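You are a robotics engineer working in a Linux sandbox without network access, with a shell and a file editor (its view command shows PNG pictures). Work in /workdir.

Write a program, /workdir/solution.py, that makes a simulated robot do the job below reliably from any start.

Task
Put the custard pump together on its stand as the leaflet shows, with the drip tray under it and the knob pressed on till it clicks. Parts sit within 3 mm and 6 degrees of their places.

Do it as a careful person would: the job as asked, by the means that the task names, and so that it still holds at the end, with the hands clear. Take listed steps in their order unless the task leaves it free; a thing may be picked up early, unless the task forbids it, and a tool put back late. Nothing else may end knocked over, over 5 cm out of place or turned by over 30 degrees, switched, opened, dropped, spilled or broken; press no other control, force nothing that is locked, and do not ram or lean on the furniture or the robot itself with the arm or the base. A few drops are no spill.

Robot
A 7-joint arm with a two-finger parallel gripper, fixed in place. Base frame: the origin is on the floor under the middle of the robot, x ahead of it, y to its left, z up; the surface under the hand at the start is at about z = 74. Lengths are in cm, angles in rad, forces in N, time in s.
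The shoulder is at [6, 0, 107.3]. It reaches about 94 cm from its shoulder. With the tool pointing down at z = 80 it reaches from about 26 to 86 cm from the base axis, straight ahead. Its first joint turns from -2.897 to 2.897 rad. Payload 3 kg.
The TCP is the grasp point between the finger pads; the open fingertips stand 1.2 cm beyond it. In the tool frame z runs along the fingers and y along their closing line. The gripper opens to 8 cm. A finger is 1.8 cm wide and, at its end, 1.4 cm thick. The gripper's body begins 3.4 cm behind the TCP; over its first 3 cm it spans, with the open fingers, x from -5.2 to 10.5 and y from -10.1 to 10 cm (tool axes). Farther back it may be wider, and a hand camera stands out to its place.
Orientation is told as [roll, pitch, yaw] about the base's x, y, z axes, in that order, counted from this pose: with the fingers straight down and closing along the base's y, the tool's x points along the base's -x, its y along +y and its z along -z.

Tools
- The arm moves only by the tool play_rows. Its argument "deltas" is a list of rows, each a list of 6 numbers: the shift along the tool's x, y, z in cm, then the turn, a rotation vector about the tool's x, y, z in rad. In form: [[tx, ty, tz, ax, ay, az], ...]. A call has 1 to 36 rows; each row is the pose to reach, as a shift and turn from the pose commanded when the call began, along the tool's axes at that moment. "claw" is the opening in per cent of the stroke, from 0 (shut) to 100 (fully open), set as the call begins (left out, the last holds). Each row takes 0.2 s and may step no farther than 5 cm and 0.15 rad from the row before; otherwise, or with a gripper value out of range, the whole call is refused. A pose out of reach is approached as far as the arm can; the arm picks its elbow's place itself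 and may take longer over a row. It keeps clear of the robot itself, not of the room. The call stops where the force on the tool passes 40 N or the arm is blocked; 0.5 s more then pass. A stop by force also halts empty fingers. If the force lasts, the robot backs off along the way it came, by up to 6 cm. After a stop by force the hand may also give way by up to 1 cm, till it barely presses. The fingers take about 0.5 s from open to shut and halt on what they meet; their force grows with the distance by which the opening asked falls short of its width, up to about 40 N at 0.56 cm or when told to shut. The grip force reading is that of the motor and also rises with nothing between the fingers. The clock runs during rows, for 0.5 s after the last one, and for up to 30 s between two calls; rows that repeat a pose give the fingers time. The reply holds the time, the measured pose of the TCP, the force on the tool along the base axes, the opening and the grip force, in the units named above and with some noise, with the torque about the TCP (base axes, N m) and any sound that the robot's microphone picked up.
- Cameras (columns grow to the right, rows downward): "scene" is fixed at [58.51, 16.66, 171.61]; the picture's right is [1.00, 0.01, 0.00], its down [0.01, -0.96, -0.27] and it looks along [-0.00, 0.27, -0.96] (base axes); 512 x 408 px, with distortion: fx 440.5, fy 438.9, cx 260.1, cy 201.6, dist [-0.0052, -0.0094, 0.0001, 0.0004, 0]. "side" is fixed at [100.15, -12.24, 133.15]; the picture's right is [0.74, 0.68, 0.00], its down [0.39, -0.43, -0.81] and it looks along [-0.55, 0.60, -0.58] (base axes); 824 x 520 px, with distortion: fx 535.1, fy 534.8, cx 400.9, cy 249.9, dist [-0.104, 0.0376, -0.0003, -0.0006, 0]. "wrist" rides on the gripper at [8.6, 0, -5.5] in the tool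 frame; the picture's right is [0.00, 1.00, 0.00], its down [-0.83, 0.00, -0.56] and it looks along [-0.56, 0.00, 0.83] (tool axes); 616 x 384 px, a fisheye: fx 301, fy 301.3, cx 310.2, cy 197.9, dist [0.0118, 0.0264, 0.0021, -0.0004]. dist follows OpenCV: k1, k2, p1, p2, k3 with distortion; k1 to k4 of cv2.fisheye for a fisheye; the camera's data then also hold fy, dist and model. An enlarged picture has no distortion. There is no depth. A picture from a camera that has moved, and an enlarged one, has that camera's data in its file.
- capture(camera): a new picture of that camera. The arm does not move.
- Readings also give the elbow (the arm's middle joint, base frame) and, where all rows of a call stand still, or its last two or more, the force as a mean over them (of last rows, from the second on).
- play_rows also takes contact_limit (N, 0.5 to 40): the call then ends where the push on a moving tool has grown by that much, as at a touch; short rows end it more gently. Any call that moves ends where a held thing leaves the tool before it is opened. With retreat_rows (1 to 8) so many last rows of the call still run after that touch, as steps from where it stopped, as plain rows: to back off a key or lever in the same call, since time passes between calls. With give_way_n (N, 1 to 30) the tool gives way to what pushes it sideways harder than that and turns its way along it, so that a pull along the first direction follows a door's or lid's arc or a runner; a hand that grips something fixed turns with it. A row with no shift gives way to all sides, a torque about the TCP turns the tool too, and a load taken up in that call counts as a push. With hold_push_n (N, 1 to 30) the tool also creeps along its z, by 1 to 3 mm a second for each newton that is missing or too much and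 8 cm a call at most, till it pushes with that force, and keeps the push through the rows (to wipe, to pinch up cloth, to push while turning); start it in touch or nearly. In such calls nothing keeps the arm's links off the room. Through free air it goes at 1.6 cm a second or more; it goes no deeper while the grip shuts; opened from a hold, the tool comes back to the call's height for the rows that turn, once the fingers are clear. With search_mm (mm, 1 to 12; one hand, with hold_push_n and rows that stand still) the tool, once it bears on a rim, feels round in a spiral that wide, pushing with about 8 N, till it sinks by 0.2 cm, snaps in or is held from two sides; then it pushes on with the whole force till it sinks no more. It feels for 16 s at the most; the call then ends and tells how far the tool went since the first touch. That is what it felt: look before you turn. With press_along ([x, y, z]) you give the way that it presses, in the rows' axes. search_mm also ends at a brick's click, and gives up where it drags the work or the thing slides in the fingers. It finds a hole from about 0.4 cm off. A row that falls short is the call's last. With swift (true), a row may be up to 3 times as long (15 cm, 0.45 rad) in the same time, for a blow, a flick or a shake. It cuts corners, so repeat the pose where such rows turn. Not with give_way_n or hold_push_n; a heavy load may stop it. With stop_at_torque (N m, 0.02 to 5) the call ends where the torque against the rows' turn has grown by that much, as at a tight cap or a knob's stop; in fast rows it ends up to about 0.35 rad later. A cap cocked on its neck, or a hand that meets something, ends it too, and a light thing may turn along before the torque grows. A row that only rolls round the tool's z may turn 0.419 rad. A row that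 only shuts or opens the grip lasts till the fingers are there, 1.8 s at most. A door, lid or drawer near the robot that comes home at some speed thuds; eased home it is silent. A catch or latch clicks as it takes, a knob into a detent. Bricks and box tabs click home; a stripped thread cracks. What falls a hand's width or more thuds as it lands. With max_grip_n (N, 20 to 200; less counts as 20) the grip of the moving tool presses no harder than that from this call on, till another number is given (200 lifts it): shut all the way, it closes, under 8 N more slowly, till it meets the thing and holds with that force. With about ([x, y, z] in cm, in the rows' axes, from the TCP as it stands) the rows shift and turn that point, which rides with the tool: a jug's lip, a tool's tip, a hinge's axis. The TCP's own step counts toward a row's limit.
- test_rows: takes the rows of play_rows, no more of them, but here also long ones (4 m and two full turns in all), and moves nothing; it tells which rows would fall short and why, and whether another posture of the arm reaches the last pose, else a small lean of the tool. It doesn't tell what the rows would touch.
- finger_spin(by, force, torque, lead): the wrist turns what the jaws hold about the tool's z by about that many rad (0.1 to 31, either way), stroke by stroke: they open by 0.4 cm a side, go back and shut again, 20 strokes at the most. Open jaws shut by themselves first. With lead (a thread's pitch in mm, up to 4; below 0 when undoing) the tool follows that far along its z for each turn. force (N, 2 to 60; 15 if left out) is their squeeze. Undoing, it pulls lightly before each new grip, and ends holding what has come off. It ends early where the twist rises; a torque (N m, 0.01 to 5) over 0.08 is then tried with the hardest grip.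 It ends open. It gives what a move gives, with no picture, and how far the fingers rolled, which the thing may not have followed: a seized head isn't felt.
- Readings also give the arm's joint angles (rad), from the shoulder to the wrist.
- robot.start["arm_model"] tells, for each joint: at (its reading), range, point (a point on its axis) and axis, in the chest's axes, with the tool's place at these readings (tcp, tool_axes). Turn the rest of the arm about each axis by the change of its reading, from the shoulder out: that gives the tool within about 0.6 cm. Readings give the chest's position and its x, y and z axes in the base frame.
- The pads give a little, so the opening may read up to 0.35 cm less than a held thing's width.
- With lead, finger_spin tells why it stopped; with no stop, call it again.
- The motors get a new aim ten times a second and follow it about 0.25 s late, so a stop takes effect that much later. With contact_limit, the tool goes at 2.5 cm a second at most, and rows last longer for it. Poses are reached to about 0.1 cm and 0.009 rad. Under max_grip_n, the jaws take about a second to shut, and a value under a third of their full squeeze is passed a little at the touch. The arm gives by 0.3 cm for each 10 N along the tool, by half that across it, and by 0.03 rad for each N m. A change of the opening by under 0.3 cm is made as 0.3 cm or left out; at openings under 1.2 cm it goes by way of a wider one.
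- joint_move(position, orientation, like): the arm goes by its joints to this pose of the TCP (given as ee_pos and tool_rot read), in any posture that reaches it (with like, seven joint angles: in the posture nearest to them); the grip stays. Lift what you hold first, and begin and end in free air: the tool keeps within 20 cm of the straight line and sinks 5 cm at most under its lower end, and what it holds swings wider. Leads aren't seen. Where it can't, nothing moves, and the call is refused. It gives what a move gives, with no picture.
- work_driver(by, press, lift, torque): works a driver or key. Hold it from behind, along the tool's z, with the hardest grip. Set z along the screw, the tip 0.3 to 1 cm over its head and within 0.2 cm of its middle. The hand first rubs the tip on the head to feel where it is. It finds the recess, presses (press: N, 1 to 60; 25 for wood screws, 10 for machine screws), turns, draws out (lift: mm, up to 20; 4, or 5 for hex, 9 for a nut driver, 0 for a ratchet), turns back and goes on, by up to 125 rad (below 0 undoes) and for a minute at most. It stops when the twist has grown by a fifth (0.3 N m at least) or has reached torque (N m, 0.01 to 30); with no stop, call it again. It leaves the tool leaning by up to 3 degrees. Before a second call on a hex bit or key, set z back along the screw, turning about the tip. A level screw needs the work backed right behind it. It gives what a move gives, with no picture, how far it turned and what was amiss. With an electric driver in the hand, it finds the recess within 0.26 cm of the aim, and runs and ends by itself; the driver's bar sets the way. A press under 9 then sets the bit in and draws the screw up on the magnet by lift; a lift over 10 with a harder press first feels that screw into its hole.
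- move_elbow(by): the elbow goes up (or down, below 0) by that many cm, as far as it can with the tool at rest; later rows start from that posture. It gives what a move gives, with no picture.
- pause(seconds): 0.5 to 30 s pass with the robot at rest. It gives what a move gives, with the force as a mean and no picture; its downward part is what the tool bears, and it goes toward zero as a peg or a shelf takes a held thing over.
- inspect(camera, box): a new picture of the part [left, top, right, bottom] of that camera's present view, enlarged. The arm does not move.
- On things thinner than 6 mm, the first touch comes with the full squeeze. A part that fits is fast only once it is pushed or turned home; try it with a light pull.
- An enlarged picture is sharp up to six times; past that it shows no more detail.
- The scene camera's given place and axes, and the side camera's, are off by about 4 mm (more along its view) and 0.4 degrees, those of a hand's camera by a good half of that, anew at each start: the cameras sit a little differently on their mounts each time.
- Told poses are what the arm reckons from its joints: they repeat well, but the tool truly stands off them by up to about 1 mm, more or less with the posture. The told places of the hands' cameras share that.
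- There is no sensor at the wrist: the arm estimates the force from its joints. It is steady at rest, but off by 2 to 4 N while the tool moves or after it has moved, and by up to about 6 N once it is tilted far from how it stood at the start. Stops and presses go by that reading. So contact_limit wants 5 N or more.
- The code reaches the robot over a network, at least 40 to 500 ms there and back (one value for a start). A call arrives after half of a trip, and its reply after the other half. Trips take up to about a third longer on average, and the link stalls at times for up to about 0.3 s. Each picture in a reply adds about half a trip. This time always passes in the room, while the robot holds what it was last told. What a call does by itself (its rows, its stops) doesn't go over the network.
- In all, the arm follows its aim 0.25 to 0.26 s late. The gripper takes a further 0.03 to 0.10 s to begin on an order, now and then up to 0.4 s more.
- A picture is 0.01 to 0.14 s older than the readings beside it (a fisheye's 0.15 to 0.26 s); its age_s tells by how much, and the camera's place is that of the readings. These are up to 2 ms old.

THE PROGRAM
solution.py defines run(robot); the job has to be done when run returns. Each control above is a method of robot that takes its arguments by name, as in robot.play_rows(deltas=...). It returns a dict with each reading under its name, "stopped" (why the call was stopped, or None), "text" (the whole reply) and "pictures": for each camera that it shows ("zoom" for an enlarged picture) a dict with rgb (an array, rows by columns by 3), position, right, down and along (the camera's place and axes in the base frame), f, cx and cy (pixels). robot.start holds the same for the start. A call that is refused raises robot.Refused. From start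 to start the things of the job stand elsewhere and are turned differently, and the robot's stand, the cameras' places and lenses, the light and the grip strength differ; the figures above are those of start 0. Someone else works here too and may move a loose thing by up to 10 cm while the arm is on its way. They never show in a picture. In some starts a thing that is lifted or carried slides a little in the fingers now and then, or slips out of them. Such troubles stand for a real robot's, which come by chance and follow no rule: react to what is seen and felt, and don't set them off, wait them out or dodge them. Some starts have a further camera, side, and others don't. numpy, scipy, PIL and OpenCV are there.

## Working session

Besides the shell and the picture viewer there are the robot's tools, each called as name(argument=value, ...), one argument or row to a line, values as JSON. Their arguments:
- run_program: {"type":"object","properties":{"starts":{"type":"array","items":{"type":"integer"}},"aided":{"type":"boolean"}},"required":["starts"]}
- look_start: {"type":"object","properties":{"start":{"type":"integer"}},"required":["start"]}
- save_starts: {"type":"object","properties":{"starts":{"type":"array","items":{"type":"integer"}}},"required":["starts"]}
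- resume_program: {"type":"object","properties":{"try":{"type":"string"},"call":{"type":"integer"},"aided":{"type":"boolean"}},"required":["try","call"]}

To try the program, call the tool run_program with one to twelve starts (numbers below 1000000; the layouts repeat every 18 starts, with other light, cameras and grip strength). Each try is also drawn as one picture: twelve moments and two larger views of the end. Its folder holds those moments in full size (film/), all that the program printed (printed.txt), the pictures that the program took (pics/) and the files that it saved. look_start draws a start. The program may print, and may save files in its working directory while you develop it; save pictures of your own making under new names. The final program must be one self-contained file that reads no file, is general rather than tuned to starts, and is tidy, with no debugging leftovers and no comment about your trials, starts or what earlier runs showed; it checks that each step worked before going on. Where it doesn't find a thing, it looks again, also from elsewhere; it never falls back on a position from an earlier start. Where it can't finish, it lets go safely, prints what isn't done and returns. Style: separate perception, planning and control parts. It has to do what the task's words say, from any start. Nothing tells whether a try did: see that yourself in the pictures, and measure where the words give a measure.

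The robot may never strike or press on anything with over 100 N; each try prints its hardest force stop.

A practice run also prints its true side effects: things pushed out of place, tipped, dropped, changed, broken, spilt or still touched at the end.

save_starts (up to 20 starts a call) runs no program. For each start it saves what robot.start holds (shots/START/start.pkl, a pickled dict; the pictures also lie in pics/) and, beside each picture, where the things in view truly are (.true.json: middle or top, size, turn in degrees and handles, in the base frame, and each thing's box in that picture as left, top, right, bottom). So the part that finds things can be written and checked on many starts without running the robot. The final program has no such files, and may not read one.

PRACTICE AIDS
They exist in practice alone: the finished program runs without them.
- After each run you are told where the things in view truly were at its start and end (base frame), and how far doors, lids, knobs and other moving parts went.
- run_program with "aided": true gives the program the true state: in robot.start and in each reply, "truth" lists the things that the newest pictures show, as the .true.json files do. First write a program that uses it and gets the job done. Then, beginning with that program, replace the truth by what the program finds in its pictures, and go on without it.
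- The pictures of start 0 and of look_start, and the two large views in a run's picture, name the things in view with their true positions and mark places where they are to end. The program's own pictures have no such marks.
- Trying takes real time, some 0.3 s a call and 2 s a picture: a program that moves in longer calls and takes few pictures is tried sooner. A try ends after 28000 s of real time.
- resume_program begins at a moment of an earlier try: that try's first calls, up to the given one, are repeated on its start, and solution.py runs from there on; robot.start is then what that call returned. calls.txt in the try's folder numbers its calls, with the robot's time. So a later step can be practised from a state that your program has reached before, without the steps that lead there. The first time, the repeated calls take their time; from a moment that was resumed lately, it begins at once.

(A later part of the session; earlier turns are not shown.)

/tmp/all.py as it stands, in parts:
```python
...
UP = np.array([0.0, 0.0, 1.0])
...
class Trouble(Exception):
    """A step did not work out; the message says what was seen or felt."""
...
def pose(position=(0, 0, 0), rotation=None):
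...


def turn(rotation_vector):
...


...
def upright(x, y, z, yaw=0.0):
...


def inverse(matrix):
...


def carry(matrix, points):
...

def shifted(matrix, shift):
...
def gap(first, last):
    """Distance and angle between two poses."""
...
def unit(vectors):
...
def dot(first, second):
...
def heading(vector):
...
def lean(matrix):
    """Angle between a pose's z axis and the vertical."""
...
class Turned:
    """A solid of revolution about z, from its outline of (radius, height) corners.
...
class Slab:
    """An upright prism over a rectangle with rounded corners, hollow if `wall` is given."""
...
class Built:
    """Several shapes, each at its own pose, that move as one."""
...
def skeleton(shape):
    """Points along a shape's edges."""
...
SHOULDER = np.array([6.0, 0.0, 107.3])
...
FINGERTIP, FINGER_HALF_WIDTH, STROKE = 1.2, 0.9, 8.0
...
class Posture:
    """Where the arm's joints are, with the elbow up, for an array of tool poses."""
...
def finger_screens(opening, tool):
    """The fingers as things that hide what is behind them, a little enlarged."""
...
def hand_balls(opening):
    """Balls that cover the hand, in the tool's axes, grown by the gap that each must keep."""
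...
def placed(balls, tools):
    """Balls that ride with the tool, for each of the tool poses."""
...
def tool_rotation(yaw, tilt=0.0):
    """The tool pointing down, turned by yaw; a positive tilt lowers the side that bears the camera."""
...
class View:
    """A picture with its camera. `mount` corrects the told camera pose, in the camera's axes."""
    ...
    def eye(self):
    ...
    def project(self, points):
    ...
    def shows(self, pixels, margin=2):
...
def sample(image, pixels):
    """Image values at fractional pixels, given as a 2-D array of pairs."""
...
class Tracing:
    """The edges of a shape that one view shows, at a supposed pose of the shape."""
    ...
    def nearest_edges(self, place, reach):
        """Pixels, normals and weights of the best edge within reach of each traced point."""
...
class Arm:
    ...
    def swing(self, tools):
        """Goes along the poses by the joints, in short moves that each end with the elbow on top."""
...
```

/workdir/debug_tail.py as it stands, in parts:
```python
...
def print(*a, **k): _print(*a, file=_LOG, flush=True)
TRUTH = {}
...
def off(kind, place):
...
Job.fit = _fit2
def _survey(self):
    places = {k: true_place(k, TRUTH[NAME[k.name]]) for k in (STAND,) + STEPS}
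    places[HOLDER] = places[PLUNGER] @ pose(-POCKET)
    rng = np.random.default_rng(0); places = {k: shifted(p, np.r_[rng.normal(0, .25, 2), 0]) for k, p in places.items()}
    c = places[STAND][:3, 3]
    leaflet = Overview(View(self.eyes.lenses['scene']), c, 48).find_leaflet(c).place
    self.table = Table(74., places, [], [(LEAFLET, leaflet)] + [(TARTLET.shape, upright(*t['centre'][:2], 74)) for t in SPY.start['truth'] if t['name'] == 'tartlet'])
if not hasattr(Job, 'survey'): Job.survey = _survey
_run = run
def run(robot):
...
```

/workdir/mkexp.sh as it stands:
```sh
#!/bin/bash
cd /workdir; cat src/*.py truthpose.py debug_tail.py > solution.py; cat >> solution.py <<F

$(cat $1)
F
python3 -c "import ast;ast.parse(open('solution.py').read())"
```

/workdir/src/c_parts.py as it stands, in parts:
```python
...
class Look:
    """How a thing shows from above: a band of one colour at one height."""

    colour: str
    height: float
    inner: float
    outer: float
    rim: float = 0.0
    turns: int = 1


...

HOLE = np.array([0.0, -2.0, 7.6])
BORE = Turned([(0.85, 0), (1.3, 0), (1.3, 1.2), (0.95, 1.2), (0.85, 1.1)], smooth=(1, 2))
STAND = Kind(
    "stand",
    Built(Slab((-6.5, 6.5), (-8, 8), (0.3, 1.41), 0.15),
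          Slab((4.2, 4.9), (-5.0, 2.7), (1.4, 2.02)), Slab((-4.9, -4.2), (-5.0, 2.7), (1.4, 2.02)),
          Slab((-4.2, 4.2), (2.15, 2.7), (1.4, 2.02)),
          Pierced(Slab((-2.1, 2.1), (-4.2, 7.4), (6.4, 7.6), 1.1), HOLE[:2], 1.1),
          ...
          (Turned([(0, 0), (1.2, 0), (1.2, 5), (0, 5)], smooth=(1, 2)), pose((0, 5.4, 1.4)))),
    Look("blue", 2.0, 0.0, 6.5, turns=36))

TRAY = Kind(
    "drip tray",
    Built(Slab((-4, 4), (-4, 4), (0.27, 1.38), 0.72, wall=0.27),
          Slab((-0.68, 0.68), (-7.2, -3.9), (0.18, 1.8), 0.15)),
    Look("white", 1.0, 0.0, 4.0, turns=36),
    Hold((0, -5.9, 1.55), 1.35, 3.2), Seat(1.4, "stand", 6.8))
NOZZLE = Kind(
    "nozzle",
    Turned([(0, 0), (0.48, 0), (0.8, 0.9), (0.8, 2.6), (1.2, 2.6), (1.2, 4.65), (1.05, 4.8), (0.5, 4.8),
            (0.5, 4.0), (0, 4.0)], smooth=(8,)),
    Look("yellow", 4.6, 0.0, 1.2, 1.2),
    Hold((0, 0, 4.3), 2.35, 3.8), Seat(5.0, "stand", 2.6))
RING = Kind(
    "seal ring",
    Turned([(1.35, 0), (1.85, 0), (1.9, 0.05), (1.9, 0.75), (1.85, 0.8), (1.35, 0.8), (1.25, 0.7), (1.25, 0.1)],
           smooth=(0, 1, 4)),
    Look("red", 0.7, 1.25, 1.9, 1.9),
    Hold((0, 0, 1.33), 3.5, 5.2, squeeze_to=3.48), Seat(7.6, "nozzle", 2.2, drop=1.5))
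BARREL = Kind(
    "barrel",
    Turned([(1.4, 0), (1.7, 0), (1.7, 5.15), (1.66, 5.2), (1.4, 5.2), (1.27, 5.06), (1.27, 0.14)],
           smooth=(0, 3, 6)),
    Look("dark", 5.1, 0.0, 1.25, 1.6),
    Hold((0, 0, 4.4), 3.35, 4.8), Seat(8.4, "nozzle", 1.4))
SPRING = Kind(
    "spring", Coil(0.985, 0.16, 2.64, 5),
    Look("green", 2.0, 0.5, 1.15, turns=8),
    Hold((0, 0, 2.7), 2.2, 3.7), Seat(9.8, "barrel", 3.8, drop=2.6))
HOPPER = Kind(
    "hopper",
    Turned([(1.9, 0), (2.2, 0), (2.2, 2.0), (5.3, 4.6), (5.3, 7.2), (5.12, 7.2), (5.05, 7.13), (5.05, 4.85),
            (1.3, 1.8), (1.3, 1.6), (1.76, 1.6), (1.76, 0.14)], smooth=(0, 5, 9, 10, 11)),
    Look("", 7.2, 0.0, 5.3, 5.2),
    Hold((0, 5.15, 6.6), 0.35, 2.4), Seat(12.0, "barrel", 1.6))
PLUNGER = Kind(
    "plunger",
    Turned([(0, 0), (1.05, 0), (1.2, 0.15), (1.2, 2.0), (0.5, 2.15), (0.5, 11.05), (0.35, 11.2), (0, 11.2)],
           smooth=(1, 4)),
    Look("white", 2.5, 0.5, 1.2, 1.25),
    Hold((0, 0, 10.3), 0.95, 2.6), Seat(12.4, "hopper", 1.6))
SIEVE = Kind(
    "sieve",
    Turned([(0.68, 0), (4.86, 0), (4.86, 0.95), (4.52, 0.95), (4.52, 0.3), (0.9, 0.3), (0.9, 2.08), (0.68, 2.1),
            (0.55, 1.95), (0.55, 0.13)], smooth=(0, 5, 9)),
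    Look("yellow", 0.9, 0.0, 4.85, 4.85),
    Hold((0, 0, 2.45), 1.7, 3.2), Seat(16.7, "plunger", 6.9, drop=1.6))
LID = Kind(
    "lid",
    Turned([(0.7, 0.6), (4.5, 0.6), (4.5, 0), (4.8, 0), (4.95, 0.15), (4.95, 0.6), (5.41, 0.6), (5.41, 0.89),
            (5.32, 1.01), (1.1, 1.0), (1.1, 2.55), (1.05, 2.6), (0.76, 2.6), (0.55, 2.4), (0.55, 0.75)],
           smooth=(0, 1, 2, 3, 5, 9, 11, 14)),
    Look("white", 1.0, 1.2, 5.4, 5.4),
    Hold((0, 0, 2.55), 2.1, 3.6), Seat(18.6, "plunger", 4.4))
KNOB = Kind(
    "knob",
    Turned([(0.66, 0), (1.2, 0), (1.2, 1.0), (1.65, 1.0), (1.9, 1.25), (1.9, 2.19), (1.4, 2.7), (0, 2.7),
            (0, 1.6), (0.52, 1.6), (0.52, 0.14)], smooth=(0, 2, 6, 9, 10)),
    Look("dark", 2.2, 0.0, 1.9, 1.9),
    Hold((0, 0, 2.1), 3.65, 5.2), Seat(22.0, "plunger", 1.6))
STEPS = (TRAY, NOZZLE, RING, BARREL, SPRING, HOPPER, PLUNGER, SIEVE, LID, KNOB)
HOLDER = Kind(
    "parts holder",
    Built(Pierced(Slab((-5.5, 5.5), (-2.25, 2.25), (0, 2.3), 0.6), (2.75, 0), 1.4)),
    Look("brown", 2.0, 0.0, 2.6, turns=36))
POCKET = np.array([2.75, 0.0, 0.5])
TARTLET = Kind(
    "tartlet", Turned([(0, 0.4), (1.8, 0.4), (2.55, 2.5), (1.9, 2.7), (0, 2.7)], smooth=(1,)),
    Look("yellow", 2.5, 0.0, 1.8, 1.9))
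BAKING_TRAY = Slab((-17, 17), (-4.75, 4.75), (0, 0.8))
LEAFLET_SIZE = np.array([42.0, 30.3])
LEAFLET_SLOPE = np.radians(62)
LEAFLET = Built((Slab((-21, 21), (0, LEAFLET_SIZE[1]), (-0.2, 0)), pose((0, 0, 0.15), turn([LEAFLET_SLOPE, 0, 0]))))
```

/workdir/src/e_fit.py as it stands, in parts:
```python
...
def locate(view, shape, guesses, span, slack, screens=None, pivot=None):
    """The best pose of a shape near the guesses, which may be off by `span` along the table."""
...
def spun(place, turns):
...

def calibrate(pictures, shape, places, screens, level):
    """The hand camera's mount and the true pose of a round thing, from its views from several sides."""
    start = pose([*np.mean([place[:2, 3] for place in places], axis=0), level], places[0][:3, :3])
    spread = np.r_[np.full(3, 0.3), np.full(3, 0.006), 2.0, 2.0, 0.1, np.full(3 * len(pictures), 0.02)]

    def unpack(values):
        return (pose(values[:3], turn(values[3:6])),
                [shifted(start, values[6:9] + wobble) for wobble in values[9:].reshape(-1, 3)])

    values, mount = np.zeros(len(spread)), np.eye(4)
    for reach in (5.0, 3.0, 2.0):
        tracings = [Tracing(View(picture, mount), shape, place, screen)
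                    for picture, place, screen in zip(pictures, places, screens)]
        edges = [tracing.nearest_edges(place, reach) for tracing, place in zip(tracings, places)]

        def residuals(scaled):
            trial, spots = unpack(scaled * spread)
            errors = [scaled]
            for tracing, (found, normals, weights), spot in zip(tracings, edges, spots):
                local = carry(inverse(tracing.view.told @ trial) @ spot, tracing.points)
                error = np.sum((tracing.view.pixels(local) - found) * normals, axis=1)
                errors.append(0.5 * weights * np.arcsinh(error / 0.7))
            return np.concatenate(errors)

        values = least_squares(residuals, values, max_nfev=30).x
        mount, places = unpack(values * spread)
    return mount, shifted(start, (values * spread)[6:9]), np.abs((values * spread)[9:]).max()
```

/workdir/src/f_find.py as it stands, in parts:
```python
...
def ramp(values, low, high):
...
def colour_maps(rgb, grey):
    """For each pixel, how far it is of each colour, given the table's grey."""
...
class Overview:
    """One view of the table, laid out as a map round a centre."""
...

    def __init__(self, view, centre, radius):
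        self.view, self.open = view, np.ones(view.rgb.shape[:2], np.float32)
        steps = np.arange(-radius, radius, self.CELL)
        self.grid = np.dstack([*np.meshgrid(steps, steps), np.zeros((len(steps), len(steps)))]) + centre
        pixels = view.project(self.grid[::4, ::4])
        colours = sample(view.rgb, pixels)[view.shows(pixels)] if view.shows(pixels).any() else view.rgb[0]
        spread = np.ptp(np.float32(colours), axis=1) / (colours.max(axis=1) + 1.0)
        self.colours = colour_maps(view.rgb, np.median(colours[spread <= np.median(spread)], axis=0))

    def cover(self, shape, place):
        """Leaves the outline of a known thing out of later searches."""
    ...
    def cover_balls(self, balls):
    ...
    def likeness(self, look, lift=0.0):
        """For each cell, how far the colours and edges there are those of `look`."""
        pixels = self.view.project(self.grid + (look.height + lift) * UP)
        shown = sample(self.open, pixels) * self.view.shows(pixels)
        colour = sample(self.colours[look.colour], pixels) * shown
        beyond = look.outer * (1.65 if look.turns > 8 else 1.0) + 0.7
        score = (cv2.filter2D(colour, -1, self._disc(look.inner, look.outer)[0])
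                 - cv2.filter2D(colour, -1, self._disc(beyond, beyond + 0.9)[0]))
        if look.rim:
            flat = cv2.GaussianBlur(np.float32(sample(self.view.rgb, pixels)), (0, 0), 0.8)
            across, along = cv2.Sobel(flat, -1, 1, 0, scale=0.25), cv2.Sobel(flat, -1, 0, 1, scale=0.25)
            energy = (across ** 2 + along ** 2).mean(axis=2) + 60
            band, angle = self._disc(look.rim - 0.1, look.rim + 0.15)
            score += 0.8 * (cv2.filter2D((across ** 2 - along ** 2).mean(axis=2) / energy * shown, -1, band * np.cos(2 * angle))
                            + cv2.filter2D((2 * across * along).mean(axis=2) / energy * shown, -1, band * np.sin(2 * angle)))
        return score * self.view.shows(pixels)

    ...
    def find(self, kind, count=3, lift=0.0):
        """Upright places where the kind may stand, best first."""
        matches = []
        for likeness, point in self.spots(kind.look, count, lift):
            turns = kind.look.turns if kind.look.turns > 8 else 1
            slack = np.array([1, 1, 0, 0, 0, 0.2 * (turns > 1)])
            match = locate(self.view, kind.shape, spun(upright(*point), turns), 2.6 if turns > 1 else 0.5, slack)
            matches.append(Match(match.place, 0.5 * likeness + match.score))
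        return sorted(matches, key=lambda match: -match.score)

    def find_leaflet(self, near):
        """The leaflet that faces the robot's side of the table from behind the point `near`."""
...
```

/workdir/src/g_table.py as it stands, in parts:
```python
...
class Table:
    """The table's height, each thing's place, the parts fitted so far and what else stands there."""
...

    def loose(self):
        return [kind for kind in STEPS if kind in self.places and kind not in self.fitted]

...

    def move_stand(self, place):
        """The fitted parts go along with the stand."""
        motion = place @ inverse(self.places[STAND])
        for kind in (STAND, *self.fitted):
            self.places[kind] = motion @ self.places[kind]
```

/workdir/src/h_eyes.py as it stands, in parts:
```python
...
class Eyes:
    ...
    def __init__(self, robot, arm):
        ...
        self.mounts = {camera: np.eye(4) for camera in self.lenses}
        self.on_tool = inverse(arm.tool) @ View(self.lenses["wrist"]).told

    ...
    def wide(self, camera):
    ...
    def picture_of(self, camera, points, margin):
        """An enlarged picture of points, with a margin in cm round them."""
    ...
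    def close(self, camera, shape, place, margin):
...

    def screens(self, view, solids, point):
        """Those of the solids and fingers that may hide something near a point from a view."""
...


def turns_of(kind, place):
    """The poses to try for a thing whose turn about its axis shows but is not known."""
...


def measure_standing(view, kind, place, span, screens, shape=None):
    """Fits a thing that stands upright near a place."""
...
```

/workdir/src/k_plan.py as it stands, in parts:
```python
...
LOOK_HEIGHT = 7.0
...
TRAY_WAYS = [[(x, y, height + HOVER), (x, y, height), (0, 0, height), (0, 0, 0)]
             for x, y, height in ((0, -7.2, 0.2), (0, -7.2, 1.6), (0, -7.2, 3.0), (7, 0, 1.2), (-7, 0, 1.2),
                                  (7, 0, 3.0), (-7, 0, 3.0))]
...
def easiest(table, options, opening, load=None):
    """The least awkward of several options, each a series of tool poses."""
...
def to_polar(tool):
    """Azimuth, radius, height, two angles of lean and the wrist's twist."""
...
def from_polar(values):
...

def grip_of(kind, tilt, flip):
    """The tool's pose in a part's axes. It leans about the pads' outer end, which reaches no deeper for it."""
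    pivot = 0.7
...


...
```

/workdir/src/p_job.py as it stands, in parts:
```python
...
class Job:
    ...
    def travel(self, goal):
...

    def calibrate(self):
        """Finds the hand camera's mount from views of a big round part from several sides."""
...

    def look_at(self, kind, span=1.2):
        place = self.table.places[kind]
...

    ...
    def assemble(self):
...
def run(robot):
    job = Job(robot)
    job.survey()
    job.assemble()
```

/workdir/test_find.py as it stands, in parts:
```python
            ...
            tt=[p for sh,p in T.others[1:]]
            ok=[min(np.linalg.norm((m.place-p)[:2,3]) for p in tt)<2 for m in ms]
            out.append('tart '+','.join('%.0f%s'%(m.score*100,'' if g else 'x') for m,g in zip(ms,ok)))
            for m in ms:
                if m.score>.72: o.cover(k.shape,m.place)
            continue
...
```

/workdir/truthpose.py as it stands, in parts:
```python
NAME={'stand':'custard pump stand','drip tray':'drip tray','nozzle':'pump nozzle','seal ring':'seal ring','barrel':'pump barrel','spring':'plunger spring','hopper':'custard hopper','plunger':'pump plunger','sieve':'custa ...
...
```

```bash
cd /workdir && sed -i 's/min(np.linalg.norm((m.place-p)\[:2,3\]) for p in tt)/min([np.linalg.norm((m.place-p)[:2,3]) for p in tt],default=0)/' test_find.py && python3 test_find.py scene $(seq 0 17)
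```

```text
0 stan 83/0 siev 129/58 lid 105/78 tart 128,127,126,117,85,69 hold 85/22 hopp 78/51 tray 90/40 ring 126/82 spri 0/0 knob 0/97 nozz 107/87 barr 114/76 3.1s
1 stan 84/0 siev 136/61 lid 143/61 tart 128,126x,121x,115,84x,63x hold 90/0 hopp 81/71 tray 94/62 ring 128/61 spri 78/0 knob 0/92 nozz 121/78 barr 109/67 3.0s
2 stan 81/0 siev 128/59 lid 143/75 tart 131,128,127,123,89,58 hold 82/0 hopp 72/57 tray 93/47 ring 120/92 spri 81/0 knob 0/105 nozz 116/89 barr 103/47 2.7s
3 stan 82/0 siev 134/64 lid 143/58 tart 123,121,121,119,75,72 hold 89/0 hopp 71/66 tray 95/65 ring 0/68 spri 70/0 knob 129/65 nozz 100/69 barr 119/49 2.8s
4 stan 79/0 siev 129/48 lid 142/83 tart 112x,111x,96x,71x,59x,41x hold 85/0 hopp 81/67 tray 59/39 ring 0/59 spri 77/0 knob 0/63 nozz 89/88 barr 94/61 2.9s
5 stan 85/0 siev 134/57 lid 144/67 tart 131,127,127,120,80,76 hold 89/32 hopp 81/57 tray 91/69 ring 133/95 spri 67/0 knob 0/110 nozz 0/84 barr 123/72 3.7s
6 stan 83/0 siev 130/57 lid 142/80 tart 122,121x,117,110x,98x,73x hold 86/0 hopp 79/70 tray 85/64 ring 131/87 spri 82/0 knob 0/101 nozz 0/83 barr 120/69 3.5s
7 stan 82/0 siev 133/58 lid 144/59 tart 131,130x,125,119,83x,58x hold 88/60 hopp 79/58 tray 92/65 ring 125/86 spri 62/0 knob 0/103 nozz 115/86 barr 117/38 3.3s
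8 stan 83/0 siev 0/52 lid 119/59 tart 128,128,127,120,93,62 hold 88/35 hopp 69/59 tray 89/62 ring 126/60 spri 60/0 knob 0/89 nozz 125/78 barr 109/50 3.7s
9 stan 82/0 siev 131/57 lid 145/84 tart 124,121,120,120,79,65 hold 87/0 hopp 79/68 tray 91/66 ring 0/65 spri 76/0 knob 130/70 nozz 97/66 barr 106/67 3.3s
10 stan 84/0 siev 137/64 lid 146/70 tart 132x,129x,129x,88,82x,75x hold 91/0 hopp 81/62 tray 95/62 ring 127/56 spri 85/0 knob 0/95 nozz 0/78 barr 110/81 3.6s
11 stan 83/0 siev 110/45 lid 141/81 tart 119,116,114,113,83,48 hold 89/45 hopp 86/51 tray 0/56 ring 115/49 spri 74/0 knob 0/82 nozz 90/88 barr 88/79 3.5s
12 stan 82/0 siev 123/58 lid 144/56 tart 123,123,120,120,86,84 hold 90/0 hopp 83/63 tray 92/69 ring 0/55 spri 81/0 knob 0/51 nozz 0/87 barr 90/43 3.5s
13 stan 85/0 siev 131/54 lid 72/62 tart 127,126,123,119,78,68 hold 90/0 hopp 83/56 tray 94/77 ring 136/60 spri 82/0 knob 0/93 nozz 110/79 barr 112/71 3.2s
14 stan 84/0 siev 135/60 lid 87/82 tart 126,125,120,115,82,56 hold 91/0 hopp 84/54 tray 0/52 ring 132/55 spri 76/0 knob 0/92 nozz 123/79 barr 109/70 3.2s
15 stan 65/0 siev 131/58 lid 142/76 tart 133,130,127,124,85,54 hold 81/0 hopp 81/53 tray 88/57 ring 116/74 spri 63/0 knob 0/85 nozz 127/85 barr 105/71 2.8s
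16 stan 73/0 siev 136/58 lid 143/65 tart 133x,131x,130x,123,85x,63x hold 87/45 hopp 85/60 tray 87/81 ring 126/73 spri 85/0 knob 0/92 nozz 125/80 barr 108/70 3.2s
17 stan 82/0 siev 93/58 lid 121/55 tart 122,120,118,117,76,69 hold 90/0 hopp 80/57 tray 94/56 ring 0/67 spri 77/0 knob 137/49 nozz 109/69 barr 113/57 3.1s
```

```bash
cd /workdir && python3 - <<'E'
p='src/f_find.py'; s=open(p).read()
s=s.replace('''            score += 0.8 * (cv2.filter2D((across ** 2 - along ** 2).mean(axis=2) / energy * shown, -1, band * np.cos(2 * angle))
                            + cv2.filter2D((2 * across * along).mean(axis=2) / energy * shown, -1, band * np.sin(2 * angle)))
''','''            roundness = sum(cv2.filter2D(moment.mean(axis=2) / energy * shown, -1, band * wave(2 * angle))
                            for moment, wave in ((across ** 2 - along ** 2, np.cos), (2 * across * along, np.sin)))
            score += 0.8 * roundness * (ramp(score, 0.0, 0.25) if look.colour else 1)
''')
open(p,'w').write(s)
E
sed -i 's/m.score>.72/m.score>1.0/' test_find.py; python3 test_find.py scene $(seq 0 17); python3 test_find.py side 0 1 2 3 4 5 6 7 8
```

```text
0 stan 83/0 siev 129/36 lid 105/47 tart 128,127,126,117,77,69 hold 85/22 hopp 78/51 tray 90/40 ring 126/0 spri 0/0 knob 131/97 nozz 107/37 barr 114/46 3.2s
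1 stan 84/0 siev 136/40 lid 143/61 tart 128,126x,121x,115,63x,48x hold 90/0 hopp 81/71 tray 94/62 ring 128/0 spri 78/0 knob 140/50 nozz 121/67 barr 109/40 2.9s
2 stan 81/0 siev 128/36 lid 143/52 tart 131,128,127,123,58,50 hold 82/0 hopp 72/57 tray 93/47 ring 120/0 spri 81/0 knob 133/105 nozz 116/26 barr 103/47 2.7s
3 stan 82/0 siev 134/37 lid 143/58 tart 123,121,121,119,72,28 hold 89/0 hopp 71/66 tray 95/65 ring 118/0 spri 70/0 knob 129/65 nozz 100/45 barr 119/49 2.7s
4 stan 79/0 siev 129/33 lid 142/36 tart 112x,111x,96x,71x,59x,38x hold 85/0 hopp 81/67 tray 59/39 ring 0/0 spri 77/0 knob 105/63 nozz 89/88 barr 94/61 2.7s
5 stan 85/0 siev 134/38 lid 144/67 tart 131,127,127,120,76,39 hold 89/32 hopp 81/57 tray 91/69 ring 133/0 spri 67/0 knob 139/110 nozz 120/43 barr 123/38 3.4s
6 stan 83/0 siev 130/33 lid 142/53 tart 122,121x,117,110x,98x,73x hold 86/0 hopp 79/70 tray 85/64 ring 131/0 spri 82/0 knob 108/101 nozz 119/42 barr 120/40 3.2s
7 stan 82/0 siev 133/36 lid 144/59 tart 131,130x,125,119,58x,29x hold 88/60 hopp 79/58 tray 92/65 ring 125/0 spri 62/0 knob 135/103 nozz 115/30 barr 117/38 2.9s
8 stan 83/0 siev 0/38 lid 119/59 tart 128,128,127,120,93,62 hold 88/35 hopp 69/59 tray 89/62 ring 126/0 spri 60/0 knob 124/68 nozz 125/51 barr 109/50 3.1s
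9 stan 82/0 siev 131/39 lid 145/53 tart 124,121,120,120,65,39 hold 87/0 hopp 79/68 tray 91/66 ring 127/0 spri 76/0 knob 130/70 nozz 97/15 barr 106/67 2.8s
10 stan 84/0 siev 137/37 lid 146/70 tart 132x,129x,129x,88,75x,44x hold 91/33 hopp 81/62 tray 95/62 ring 127/0 spri 85/0 knob 144/61 nozz 117/71 barr 110/48 3.1s
11 stan 83/0 siev 110/45 lid 141/32 tart 119,116,114,113,83,48 hold 89/45 hopp 86/51 tray 0/56 ring 115/0 spri 74/0 knob 102/81 nozz 90/88 barr 88/79 3.2s
12 stan 82/0 siev 123/37 lid 144/56 tart 123,123,120,120,84,75 hold 90/0 hopp 83/63 tray 92/69 ring 92/0 spri 81/0 knob 136/51 nozz 114/87 barr 90/43 3.3s
13 stan 85/0 siev 131/37 lid 72/62 tart 127,126,123,119,68,29 hold 90/0 hopp 83/56 tray 94/77 ring 136/0 spri 82/0 knob 144/68 nozz 110/0 barr 112/36 3.1s
14 stan 84/0 siev 135/42 lid 87/59 tart 126,125,120,115,56,39 hold 91/0 hopp 84/54 tray 0/52 ring 132/0 spri 76/0 knob 142/68 nozz 123/18 barr 109/42 3.0s
15 stan 65/0 siev 131/39 lid 142/54 tart 133,130,127,124,54,47 hold 81/0 hopp 81/53 tray 88/57 ring 116/0 spri 63/0 knob 135/82 nozz 127/14 barr 105/45 2.8s
16 stan 73/0 siev 136/43 lid 143/65 tart 133x,131x,130x,123,63x,52x hold 87/45 hopp 85/60 tray 87/81 ring 126/0 spri 85/0 knob 141/78 nozz 125/37 barr 108/42 3.1s
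17 stan 82/0 siev 93/36 lid 121/55 tart 122,120,118,117,69,36 hold 90/0 hopp 80/57 tray 94/56 ring 127/0 spri 77/0 knob 137/49 nozz 109/15 barr 113/57 3.0s
0 stan 87/0 siev 119/40 lid 124/78 tart 126,125,125,115,51,44 hold 77/68 hopp 75/34 tray 90/53 ring 133/0 spri 0/63 knob 102/76 nozz 93/53 barr 117/73 4.1s
1 stan 85/0 siev 127/34 lid 140/80 tart 124x,105x,44x,38x,33x,32x hold 88/36 hopp 76/47 tray 91/50 ring 133/0 spri 70/0 knob 105/67 nozz 88/74 barr 100/66 4.1s
2 stan 83/0 siev 87/40 lid 142/63 tart 127,126,126,123,54,47 hold 89/32 hopp 60/54 tray 86/70 ring 132/0 spri 67/0 knob 107/51 nozz 101/83 barr 94/59 4.0s
3 stan 82/0 siev 120/37 lid 140/78 tart 118,114,107,52,25,22 hold 88/32 hopp 73/38 tray 88/62 ring 134/0 spri 58/0 knob 97/73 nozz 103/28 barr 105/62 4.1s
4 stan 82/0 siev 122/37 lid 144/67 tart 117x,115,114x,110x,67x,48x hold 88/44 hopp 78/49 tray 84/61 ring 135/0 spri 56/0 knob 91/68 nozz 92/80 barr 92/53 4.6s
5 stan 82/0 siev 124/35 lid 142/57 tart 123,115,114,80,52,22 hold 89/43 hopp 72/42 tray 89/66 ring 135/0 spri 57/0 knob 105/51 nozz 90/55 barr 107/54 4.5s
6 stan 79/0 siev 133/43 lid 143/86 tart 113,112x,110,109x,76x,49x hold 85/19 hopp 0/51 tray 88/50 ring 120/0 spri 0/61 knob 96/64 nozz 95/74 barr 90/64 3.8s
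7 stan 84/0 siev 133/40 lid 143/75 tart 118x,42x,28x,26x,16x,14x hold 87/31 hopp 0/56 tray 87/46 ring 124/0 spri 76/0 knob 115/59 nozz 79/39 barr 0/70 3.1s
8 stan 81/0 siev 121/43 lid 132/81 tart 118,111,111,110,71,47 hold 85/56 hopp 73/53 tray 85/60 ring 125/0 spri 0/66 knob 92/65 nozz 90/83 barr 87/55 3.8s
```

```bash
cd /workdir && python3 - <<'E'
p='src/f_find.py'; s=open(p).read()
s=s.replace('''    def __init__(self, view, centre, radius):
''','''    def __init__(self, view, centre, radius, grey=None):
''')
s=s.replace('''        pixels = view.project(self.grid[::4, ::4])
        colours = sample(view.rgb, pixels)[view.shows(pixels)] if view.shows(pixels).any() else view.rgb[0]
        spread = np.ptp(np.float32(colours), axis=1) / (colours.max(axis=1) + 1.0)
        self.colours = colour_maps(view.rgb, np.median(colours[spread <= np.median(spread)], axis=0))
''','''        self.grey = self._table_grey() if grey is None else grey
        self.colours = colour_maps(view.rgb, self.grey)

    def _table_grey(self):
        pixels = self.view.project(self.grid[::4, ::4])
        shown = self.view.shows(pixels)
        colours = sample(self.view.rgb, pixels)[shown] if shown.any() else self.view.rgb[0]
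        spread = np.ptp(np.float32(colours), axis=1) / (colours.max(axis=1) + 1.0)
        return np.median(colours[spread <= np.median(spread)], axis=0)
''')
s=s.replace('''        """Upright places where the kind may stand, best first."""''','''        """Upright places where the kind may stand, best first, scored by colour and edges."""''')
open(p,'w').write(s)

p='src/c_parts.py'; s=open(p).read()
s=s.replace('''    """How a thing shows from above: a band of one colour at one height."""

    colour: str
''','''    """How a thing shows from above: a band of one colour at one height. `least` is the score that tells it."""

    least: float
    colour: str
''')
for a,b in (('Look("blue"','Look(0.5, "blue"'),('Look("white", 1.0, 0.0','Look(0.75, "white", 1.0, 0.0'),('Look("yellow", 4.6','Look(0.7, "yellow", 4.6'),
 ('Look("red"','Look(0.6, "red"'),('Look("dark", 5.1','Look(0.75, "dark", 5.1'),('Look("green"','Look(0.4, "green"'),('Look("", 7.2','Look(0.6, "", 7.2'),
 ('Look("white", 2.5','Look(0.5, "white", 2.5'),('Look("yellow", 0.9','Look(0.7, "yellow", 0.9'),('Look("white", 1.0, 1.2','Look(0.9, "white", 1.0, 1.2'),
 ('Look("dark", 2.2','Look(0.8, "dark", 2.2'),('Look("brown"','Look(0.65, "brown"'),('Look("yellow", 2.5','Look(1.0, "yellow", 2.5')):
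    assert a in s,a; s=s.replace(a,b)
s=s.replace('''BAKING_TRAY = Slab((-17, 17), (-4.75, 4.75), (0, 0.8))
''','''UNDER_TARTLET = Turned([(0, 0), (6, 0), (6, 0.8), (0, 0.8)])
''')
s=s.replace('''POCKET = np''','''FINDING_ORDER = (SIEVE, LID, HOLDER, PLUNGER, HOPPER, TRAY, RING, SPRING, KNOB, NOZZLE, BARREL)
POCKET = np''')
s=s.replace('''HOLE = np.array([0.0, -2.0, 7.6])''','''TABLE_LEVEL = 74.0
HOLE = np.array([0.0, -2.0, 7.6])''')
open(p,'w').write(s)

p='src/e_fit.py'; s=open(p).read()
i=s.index('def calibrate(')
s=s[:i]+'''def calibrate(pictures, shape, places, screens, level):
    """The hand camera's mount and the true pose of a round thing, from its views from several sides.

    The last number tells by how much the views still disagree.
    """
    start = pose([*np.median([place[:2, 3] for place in places], axis=0), level], places[0][:3, :3])
    spread = np.r_[np.full(3, 0.25), np.full(3, 0.004), 2.0, 2.0, 0.08, 0.004, np.full(3 * len(pictures), 0.035)]

    def unpack(values):
        return (pose(values[:3], turn(values[3:6])),
                [shifted(start, values[6:9] + wobble) for wobble in values[10:].reshape(-1, 3)])

    values, mount = np.zeros(len(spread)), np.eye(4)
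    for reach in (5.0, 3.0, 2.0, 2.0):
        tracings = [Tracing(View(picture, mount), shape, place, screen)
                    for picture, place, screen in zip(pictures, places, screens)]
        edges = [tracing.nearest_edges(place, reach) for tracing, place in zip(tracings, places)]

        def residuals(scaled):
            trial, spots = unpack(scaled * spread)
            errors = [scaled]
            for tracing, (found, normals, weights), spot in zip(tracings, edges, spots):
                local = carry(inverse(tracing.view.told @ trial) @ spot, tracing.points * (1 + scaled[9] * spread[9]))
                error = np.sum((tracing.view.pixels(local) - found) * normals, axis=1)
                errors.append(0.3 * weights * np.arcsinh(error / 0.7))
            return np.concatenate(errors)

        values = least_squares(residuals, values, max_nfev=30).x
        mount, places = unpack(values * spread)
    return mount, shifted(start, (values * spread)[6:9]), np.abs((values * spread)[10:]).max()
'''
open(p,'w').write(s)

p='src/h_eyes.py'; s=open(p).read()
s=s.replace('''    def screens(self, view, solids, point):''','''    def realign(self, camera, shift):
        """Corrects a fixed camera whose findings were off by a shift."""
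        view = self.lens(camera)
        self.mounts[camera] = inverse(view.told) @ shifted(view.camera, shift)

    def overview(self, camera, centre, radius, solids):
        """A fresh map of the table without what the robot and the known solids hide."""
        overview, tool = Overview(self.wide(camera), centre, radius), self.arm.tool
        if camera != "wrist":
            overview.cover_balls(np.vstack([Posture(tool[None]).balls()[0], placed(hand_balls(STROKE), tool[None])[0]]))
        for shape, place in solids + finger_screens(self.arm.width, tool):
            overview.cover(shape, place)
        return overview

    def find(self, camera, overview, kind, before=None):
        """Where the kind stands, or None. A new place has to hold up in an enlarged picture."""
        matches = [match for match in overview.find(kind) if match.score > 0.7 * kind.look.least]
        if matches and before is not None and same_place(kind, matches[0].place, before):
            return before
        confirmed = []
        for match in matches:
            if match.score > matches[0].score - 0.2 or not confirmed:
                view = self.close(camera, kind.shape, match.place, 2.5)
                near = Overview(view, match.place[:3, 3], 4 + 2 * kind.look.outer, overview.grey)
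                confirmed += [found for found in near.find(kind, 1) if found.score > kind.look.least]
        return max(confirmed, key=lambda match: match.score).place if confirmed else None

    def find_in_holder(self, camera, holder):
        """The plunger's place in either of the holder's pockets, or None."""
        places = [place @ pose(POCKET) for place in spun(holder, 2)]
        view = View(self.picture_of(camera, np.vstack([carry(place, skeleton(PLUNGER.shape)) for place in places]), 1.5),
                    self.mounts[camera])
        best = max((measure_standing(view, PLUNGER, place, 0.3, Built((HOLDER.shape, place @ pose(-POCKET))))
                    for place in places), key=lambda match: match.score)
        return upright(*best.place[:3, 3], heading(best.place[:3, 3] - holder[:3, 3])) if best.score > 0.15 else None

    def screens(self, view, solids, point):''')
s=s.replace('''def turns_of(kind, place):''','''def same_place(kind, first, second):
    distance, angle = gap(first, second)
    return distance < 0.9 and lean(second) < 0.2 and (kind is not TRAY or angle < 0.1)


def turns_of(kind, place):''')
open(p,'w').write(s)

p='src/k_plan.py'; s=open(p).read()
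s=s.replace('''def grip_of(kind, tilt, flip):''','''def parking_poses(table, eye, start):
    """High poses beside the work from which the arm hides little of it from an eye, best first."""
    centre = table.centre()
    points = np.array([centre + (x, y, 0) for x in range(-36, 37, 6) for y in range(-36, 37, 6)
                       if np.hypot(x, y) < 37 and 40 < np.linalg.norm((centre + (x, y, 0) - SHOULDER)[:2]) < 88])
    azimuths = heading(centre - SHOULDER) + np.array([-1.0, -0.7, -0.35, 0, 0.35, 0.7, 1.0])
    tools = np.array([from_polar([azimuth, radius, table.level + 32, 0, 0, 0]) for azimuth in azimuths for radius in (32, 42)])
    balls, rays = Posture(tools).balls(), unit(points - eye)
    offsets = balls[:, :, None, :3] - eye
    hides = np.linalg.norm(offsets - dot(offsets, rays) * rays, axis=-1) < balls[:, :, 3:] + 6
    costs = hides.any(axis=1).mean(axis=1) + 0.001 * np.linalg.norm(tools[:, :3, 3] - start[:3, 3], axis=1)
    first = tools[costs.argmin()]
    return first, tools[np.argmin(costs + (np.linalg.norm(tools[:, :3, 3] - first[:3, 3], axis=1) < 25))]


def lookouts(table):
    """Poses from which the hand camera looks down on the table, part by part."""
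    azimuth = heading(table.centre() - SHOULDER)
    return [from_polar([azimuth + aside, 48, table.level + 32, 0, 0, 0]) for aside in (0, 0.4, -0.4)]


def calibration_poses(table, kind):
    """Poses that show a thing to the hand camera from all round and in several parts of its picture."""
    over = table.places[kind][:3, 3] + (LOOK_HEIGHT + 4) * UP
    azimuth = heading(over - SHOULDER)
    views = ((1.2, 0, 0), (0, 0, 0), (0, 0, 10), (0, 0, -10), (0, -0.45, 0), (-1.6, 0, 0), (-3.1, 0, 0))
    return [easiest(table, [[pose(over + lift * UP, tool_rotation(azimuth - twist, tilt)) @ pose((0, aside, 0))]
                            for lift in (0, 3, 6, 10)], STROKE) for twist, tilt, aside in views]


def grip_of(kind, tilt, flip):''')
s=s.replace("(0, -7.2, 0.2), (0, -7.2, 1.6)","(0, -7.2, 0.03), (0, -7.2, 1.6)")
open(p,'w').write(s)

p='src/g_table.py'; s=open(p).read()
s=s.replace('''    def loose(self):''','''    def centre(self):
        return self.places[STAND][:3, 3]

    def missing(self):
        return [kind for kind in FINDING_ORDER if kind not in self.places and (kind in STEPS or PLUNGER not in self.fitted)]

    def loose(self):''')
open(p,'w').write(s)

p='src/p_job.py'; s=open(p).read()
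i=s.index('    def calibrate(self):'); j=s.index('    def look_at(')
s=s[:i]+'''    def find_stand(self):
        """Finds the stand and the leaflet behind it, if need be after turning the arm aside."""
        azimuth, radius, height, *rest = to_polar(self.arm.aim)
        for aside in (0, -0.5, 0.5):
            if aside:
                self.arm.swing([from_polar([azimuth + aside, min(radius, 38), max(height, TABLE_LEVEL + 32), *rest])])
            for camera in self.eyes.fixed:
                lens = self.eyes.lens(camera)
                middle = lens.eye + lens.camera[:3, 2] * (TABLE_LEVEL - lens.eye[2]) / lens.camera[2, 2]
                place = self.eyes.find(camera, self.eyes.overview(camera, middle, 55, []), STAND)
                if place is not None:
                    self.table = Table(TABLE_LEVEL, {STAND: place}, [], [])
                    leaflet = self.eyes.overview(camera, place[:3, 3], 48, []).find_leaflet(place[:3, 3])
                    self.table.others.append((LEAFLET, leaflet.place))
                    return
        raise Trouble("the stand is not to be seen")

    def viewpoints(self):
        """Brings the arm to one place after another, and names a camera to look with from each."""
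        for tool in parking_poses(self.table, self.eyes.lens("scene").eye, self.arm.aim):
            self.travel(tool)
            yield from self.eyes.fixed
        for tool in lookouts(self.table):
            self.travel(tool)
            yield "wrist"

    def survey(self):
        """Finds every part that is not fitted yet."""
        table, known = self.table, dict(self.table.places)
        found = {kind: known[kind] for kind in (STAND, *table.fitted)}
        for camera in self.viewpoints():
            solids = [(kind.shape, place) for kind, place in found.items() if kind is not RING]
            overview = self.eyes.overview(camera, table.centre(), 46, solids + table.others)
            for kind in FINDING_ORDER:
                if kind is HOLDER and len(table.others) == 1:
                    for match in overview.find(TARTLET, 6):
                        if match.score > TARTLET.look.least:
                            table.others += [(TARTLET.shape, match.place), (UNDER_TARTLET, match.place)]
                            overview.cover(TARTLET.shape, match.place)
                if kind in found:
                    continue
                place = None
                if kind is PLUNGER and HOLDER in found:
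                    place = self.eyes.find_in_holder(camera, found[HOLDER])
                    if place is not None:
                        found[HOLDER] = place @ pose(-POCKET)
                if place is None:
                    place = self.eyes.find(camera, overview, kind, known.get(kind))
                if place is not None:
                    found[kind] = table.places[kind] = place
                    if kind is not RING:
                        overview.cover(kind.shape, place)
            if all(kind in found for kind in STEPS):
                break
        table.places = found

    def calibrate(self):
        """Finds the hand camera's mount from views of a big round part from several sides."""
        plans = {kind: calibration_poses(self.table, kind) for kind in (LID, SIEVE)}
        kind = min(plans, key=lambda kind: sum(min(choice.cost, 20) for choice in plans[kind]))
        pictures, places, screens = [], [], []
        for choice in plans[kind]:
            if choice.tools is not None:
                self.travel(choice.tools[0])
                place = places[-1] if places else self.table.places[kind]
                pictures.append(self.eyes.picture_of("wrist", carry(place, skeleton(kind.shape)), 1.8))
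                view = View(pictures[-1])
                screens.append(self.screens(view, kind, place))
                match = locate(view, kind.shape, [place], 1.8, np.array([1, 1, 0.3, 0, 0, 0]), screens[-1])
                if match.score < 0.2:
                    raise Trouble(f"the {kind.name} is not where it was")
                places.append(match.place)
        mount, place, wobble = calibrate(pictures, kind.shape, places, screens, self.table.level)
        self.eyes.mounts["wrist"] = mount
        shift = (place - self.table.places[kind])[:3, 3]
        self.eyes.realign("scene", shift)
        self.table.shift(shift)

'''+s[j:]
s=s.replace('''    job = Job(robot)
    job.survey()
    job.assemble()''','''    job = Job(robot)
    job.find_stand()
    job.survey()
    job.assemble()''')
open(p,'w').write(s)
p='src/g_table.py'; s=open(p).read()
s=s.replace('''    def move_stand(self, place):''','''    def shift(self, shift):
        self.level += shift[2]
        self.places = {kind: shifted(place, shift) for kind, place in self.places.items()}
        self.others = [(shape, shifted(place, shift)) for shape, place in self.others]

    def move_stand(self, place):''')
s=s.replace('''    def missing(self):
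        return [kind for kind in FINDING_ORDER if kind not in self.places and (kind in STEPS or PLUNGER not in self.fitted)]

''','')
open(p,'w').write(s)
p='src/h_eyes.py'; s=open(p).read()
s=s.replace('''        self.on_tool =''','''        self.fixed = [camera for camera in ("scene", "side") if camera in self.lenses]
        self.on_tool =''')
open(p,'w').write(s)

p='debug_tail.py'; s=open(p).read()
i=s.index('def _survey(self):'); j=s.index('_run = run')
s=s[:i]+'''_ofind = Overview.find
def _ofind2(self, kind, *a, **k):
    r = _ofind(self, kind, *a, **k)
    t = TRUTH.get(NAME.get(kind.name))
    print('   find', 'zoom' if self.view.lens is None else 'wide', kind.name, ' '.join('%.2f%s' % (m.score, ('@%.1f' % np.linalg.norm(carry(m.place, [0, -1.6 * (kind is TRAY), 0])[:2] - t['centre'][:2]) if t else '@%s' % m.place[:2, 3].round())) for m in r))
    return r
Overview.find = _ofind2
_sv = Job.survey
def _sv2(self):
    print('SURVEY (after #%d)' % SPY.n); _sv(self)
    for k in (STAND,) + FINDING_ORDER:
        if k not in self.table.fitted: print('   placed', k.name, (self.table.places[k][:3, 3].round(1), off(k, self.table.places[k])) if k in self.table.places else 'MISSING')
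Job.survey = _sv2
'''+s[j:]
open(p,'w').write(s)
E
cat > /tmp/e.py <<'E'
def _run(robot):
    job=Job(robot); job.find_stand(); job.survey(); job.calibrate()
    for k in (STAND,) + FINDING_ORDER: print('   after', k.name, off(k, job.table.places[k]))
E
./mkexp.sh /tmp/e.py
```

```text
(no output)
```

run_program(
  starts=[1,4,11],
  aided=true,
)

```text
start 1: the program ran to its end; ended at 38 s after 38 calls; force stops 0; side effects: none; picture: runs/012_start1/film.png
truly, at the start (base frame, cm): custard pump stand middle [58.8, 44.6, 77.8], turned -45.0 degrees; drip tray middle [48.2, 29.8, 74.9], turned -65.0 degrees; pump nozzle middle [49.0, 50.4, 76.4], turned -123.0 degrees; seal ring middle [62.2, 25.5, 74.4], turned -151.0 degrees; pump barrel middle [83.4, 30.3, 76.6], turned 99.0 degrees; plunger spring middle [62.5, 16.6, 75.3], turned 162.0 degrees; custard hopper middle [43.6, 59.8, 77.6], turned -59.0 degrees; pump plunger middle [70.6, 31.3, 80.1], turned -40.0 degrees; custard sieve middle [27.2, 54.1, 75.0], turned -74.0 degrees; hopper lid middle [37.4, 40.5, 75.3], turned -93.0 degrees; plunger knob middle [68.5, 21.3, 75.3], turned -179.0 degrees; tartlet middle [73.8, 5.2, 75.5], turned 135.0 degrees; tartlet middle [79.8, 11.2, 75.5], turned -175.0 degrees
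truly, at the end (base frame, cm): custard pump stand middle [58.8, 44.6, 77.8], turned -45.0 degrees; drip tray middle [48.2, 29.8, 74.9], turned -65.0 degrees; pump nozzle middle [49.0, 50.4, 76.4], turned -123.0 degrees; seal ring middle [62.2, 25.5, 74.4], turned -151.0 degrees; pump barrel middle [83.4, 30.3, 76.6], turned 99.0 degrees; plunger spring middle [62.5, 16.6, 75.3], turned 162.0 degrees; custard hopper middle [43.6, 59.8, 77.6], turned -59.0 degrees; pump plunger middle [70.6, 31.3, 80.1], turned -40.0 degrees; custard sieve middle [27.2, 54.1, 75.0], turned -74.0 degrees; hopper lid middle [37.4, 40.5, 75.3], turned -93.0 degrees; plunger knob middle [68.5, 21.3, 75.3], turned -179.0 degrees

start 4: the program ran to its end; ended at 14 s after 23 calls; force stops 0; side effects: none; picture: runs/012_start4/film.png
truly, at the start (base frame, cm): custard pump stand middle [29.0, 52.5, 77.8], turned 0.0 degrees; drip tray middle [50.0, 37.5, 74.9], turned 8.0 degrees; pump nozzle middle [48.6, 61.9, 76.4], turned 76.0 degrees; seal ring middle [58.5, 39.1, 74.4], turned 179.0 degrees; pump barrel middle [53.4, 49.7, 76.6], turned -155.0 degrees; plunger spring middle [39.5, 45.1, 75.3], turned -147.0 degrees; custard hopper middle [11.3, 41.7, 77.6], turned -83.0 degrees; pump plunger middle [47.2, 56.3, 80.1], turned 3.0 degrees; custard sieve middle [3.8, 67.5, 75.0], turned 132.0 degrees; hopper lid middle [27.4, 36.9, 75.3], turned -84.0 degrees; plunger knob middle [55.6, 58.8, 75.3], turned -130.0 degrees; pump parts holder middle [44.4, 56.2, 75.1], turned 3.0 degrees; tartlet middle [68.5, 35.9, 75.5], turned -180.0 degrees
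truly, at the end (base frame, cm): custard pump stand middle [29.0, 52.5, 77.8], turned 0.0 degrees; drip tray middle [50.0, 37.5, 74.9], turned 8.0 degrees; pump nozzle middle [48.6, 61.9, 76.4], turned 76.0 degrees; seal ring middle [58.5, 39.1, 74.4], turned 179.0 degrees; pump barrel middle [53.4, 49.7, 76.6], turned -155.0 degrees; plunger spring middle [39.5, 45.1, 75.3], turned -147.0 degrees; custard hopper middle [11.3, 41.7, 77.6], turned -83.0 degrees; pump plunger middle [47.2, 56.3, 80.1], turned 3.0 degrees; custard sieve middle [3.8, 67.5, 75.0], turned 132.0 degrees; hopper lid middle [27.4, 36.9, 75.3], turned -84.0 degrees; plunger knob middle [55.6, 58.8, 75.3], turned -130.0 degrees
 68, in call
           ~~~~~~~~~~~~^^
Refused: it found no way there; nothing moved

start 11: the program ran to its end; ended at 59 s after 49 calls; force stops 0; side effects: none; picture: runs/012_start11/film.png
truly, at the start (base frame, cm): custard pump stand middle [53.4, 35.1, 77.8], turned -49.0 degrees; drip tray middle [42.7, 22.3, 74.9], turned -170.0 degrees; pump nozzle middle [74.5, 21.8, 76.4], turned -16.0 degrees; seal ring middle [51.9, 5.4, 74.4], turned 144.0 degrees; pump barrel middle [56.6, 9.7, 76.6], turned 7.0 degrees; plunger spring middle [62.5, 14.6, 75.3], turned 110.0 degrees; custard hopper middle [43.3, 45.7, 77.6], turned -43.0 degrees; pump plunger middle [71.3, 26.3, 80.1], turned -35.0 degrees; custard sieve middle [36.3, 61.7, 75.0], turned -101.0 degrees; hopper lid middle [24.2, 41.5, 75.3], turned -153.0 degrees; plunger knob middle [64.6, 5.5, 75.3], turned -139.0 degrees; pump parts holder middle [69.0, 27.9, 75.1], turned -35.0 degrees
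truly, at the end (base frame, cm): custard pump stand middle [53.4, 35.1, 77.8], turned -49.0 degrees; drip tray middle [42.7, 22.3, 74.9], turned -170.0 degrees; pump nozzle middle [74.5, 21.8, 76.4], turned -16.0 degrees; seal ring middle [51.9, 5.4, 74.4], turned 144.0 degrees; pump barrel middle [56.6, 9.7, 76.6], turned 7.0 degrees; plunger spring middle [62.5, 14.6, 75.3], turned 110.0 degrees; custard hopper middle [43.3, 45.7, 77.6], turned -43.0 degrees; pump plunger middle [71.3, 26.3, 80.1], turned -35.0 degrees; custard sieve middle [36.3, 61.7, 75.0], turned -101.0 degrees; hopper lid middle [24.2, 41.5, 75.3], turned -153.0 degrees; plunger knob middle [64.6, 5.5, 75.3], turned -139.0 degrees
```

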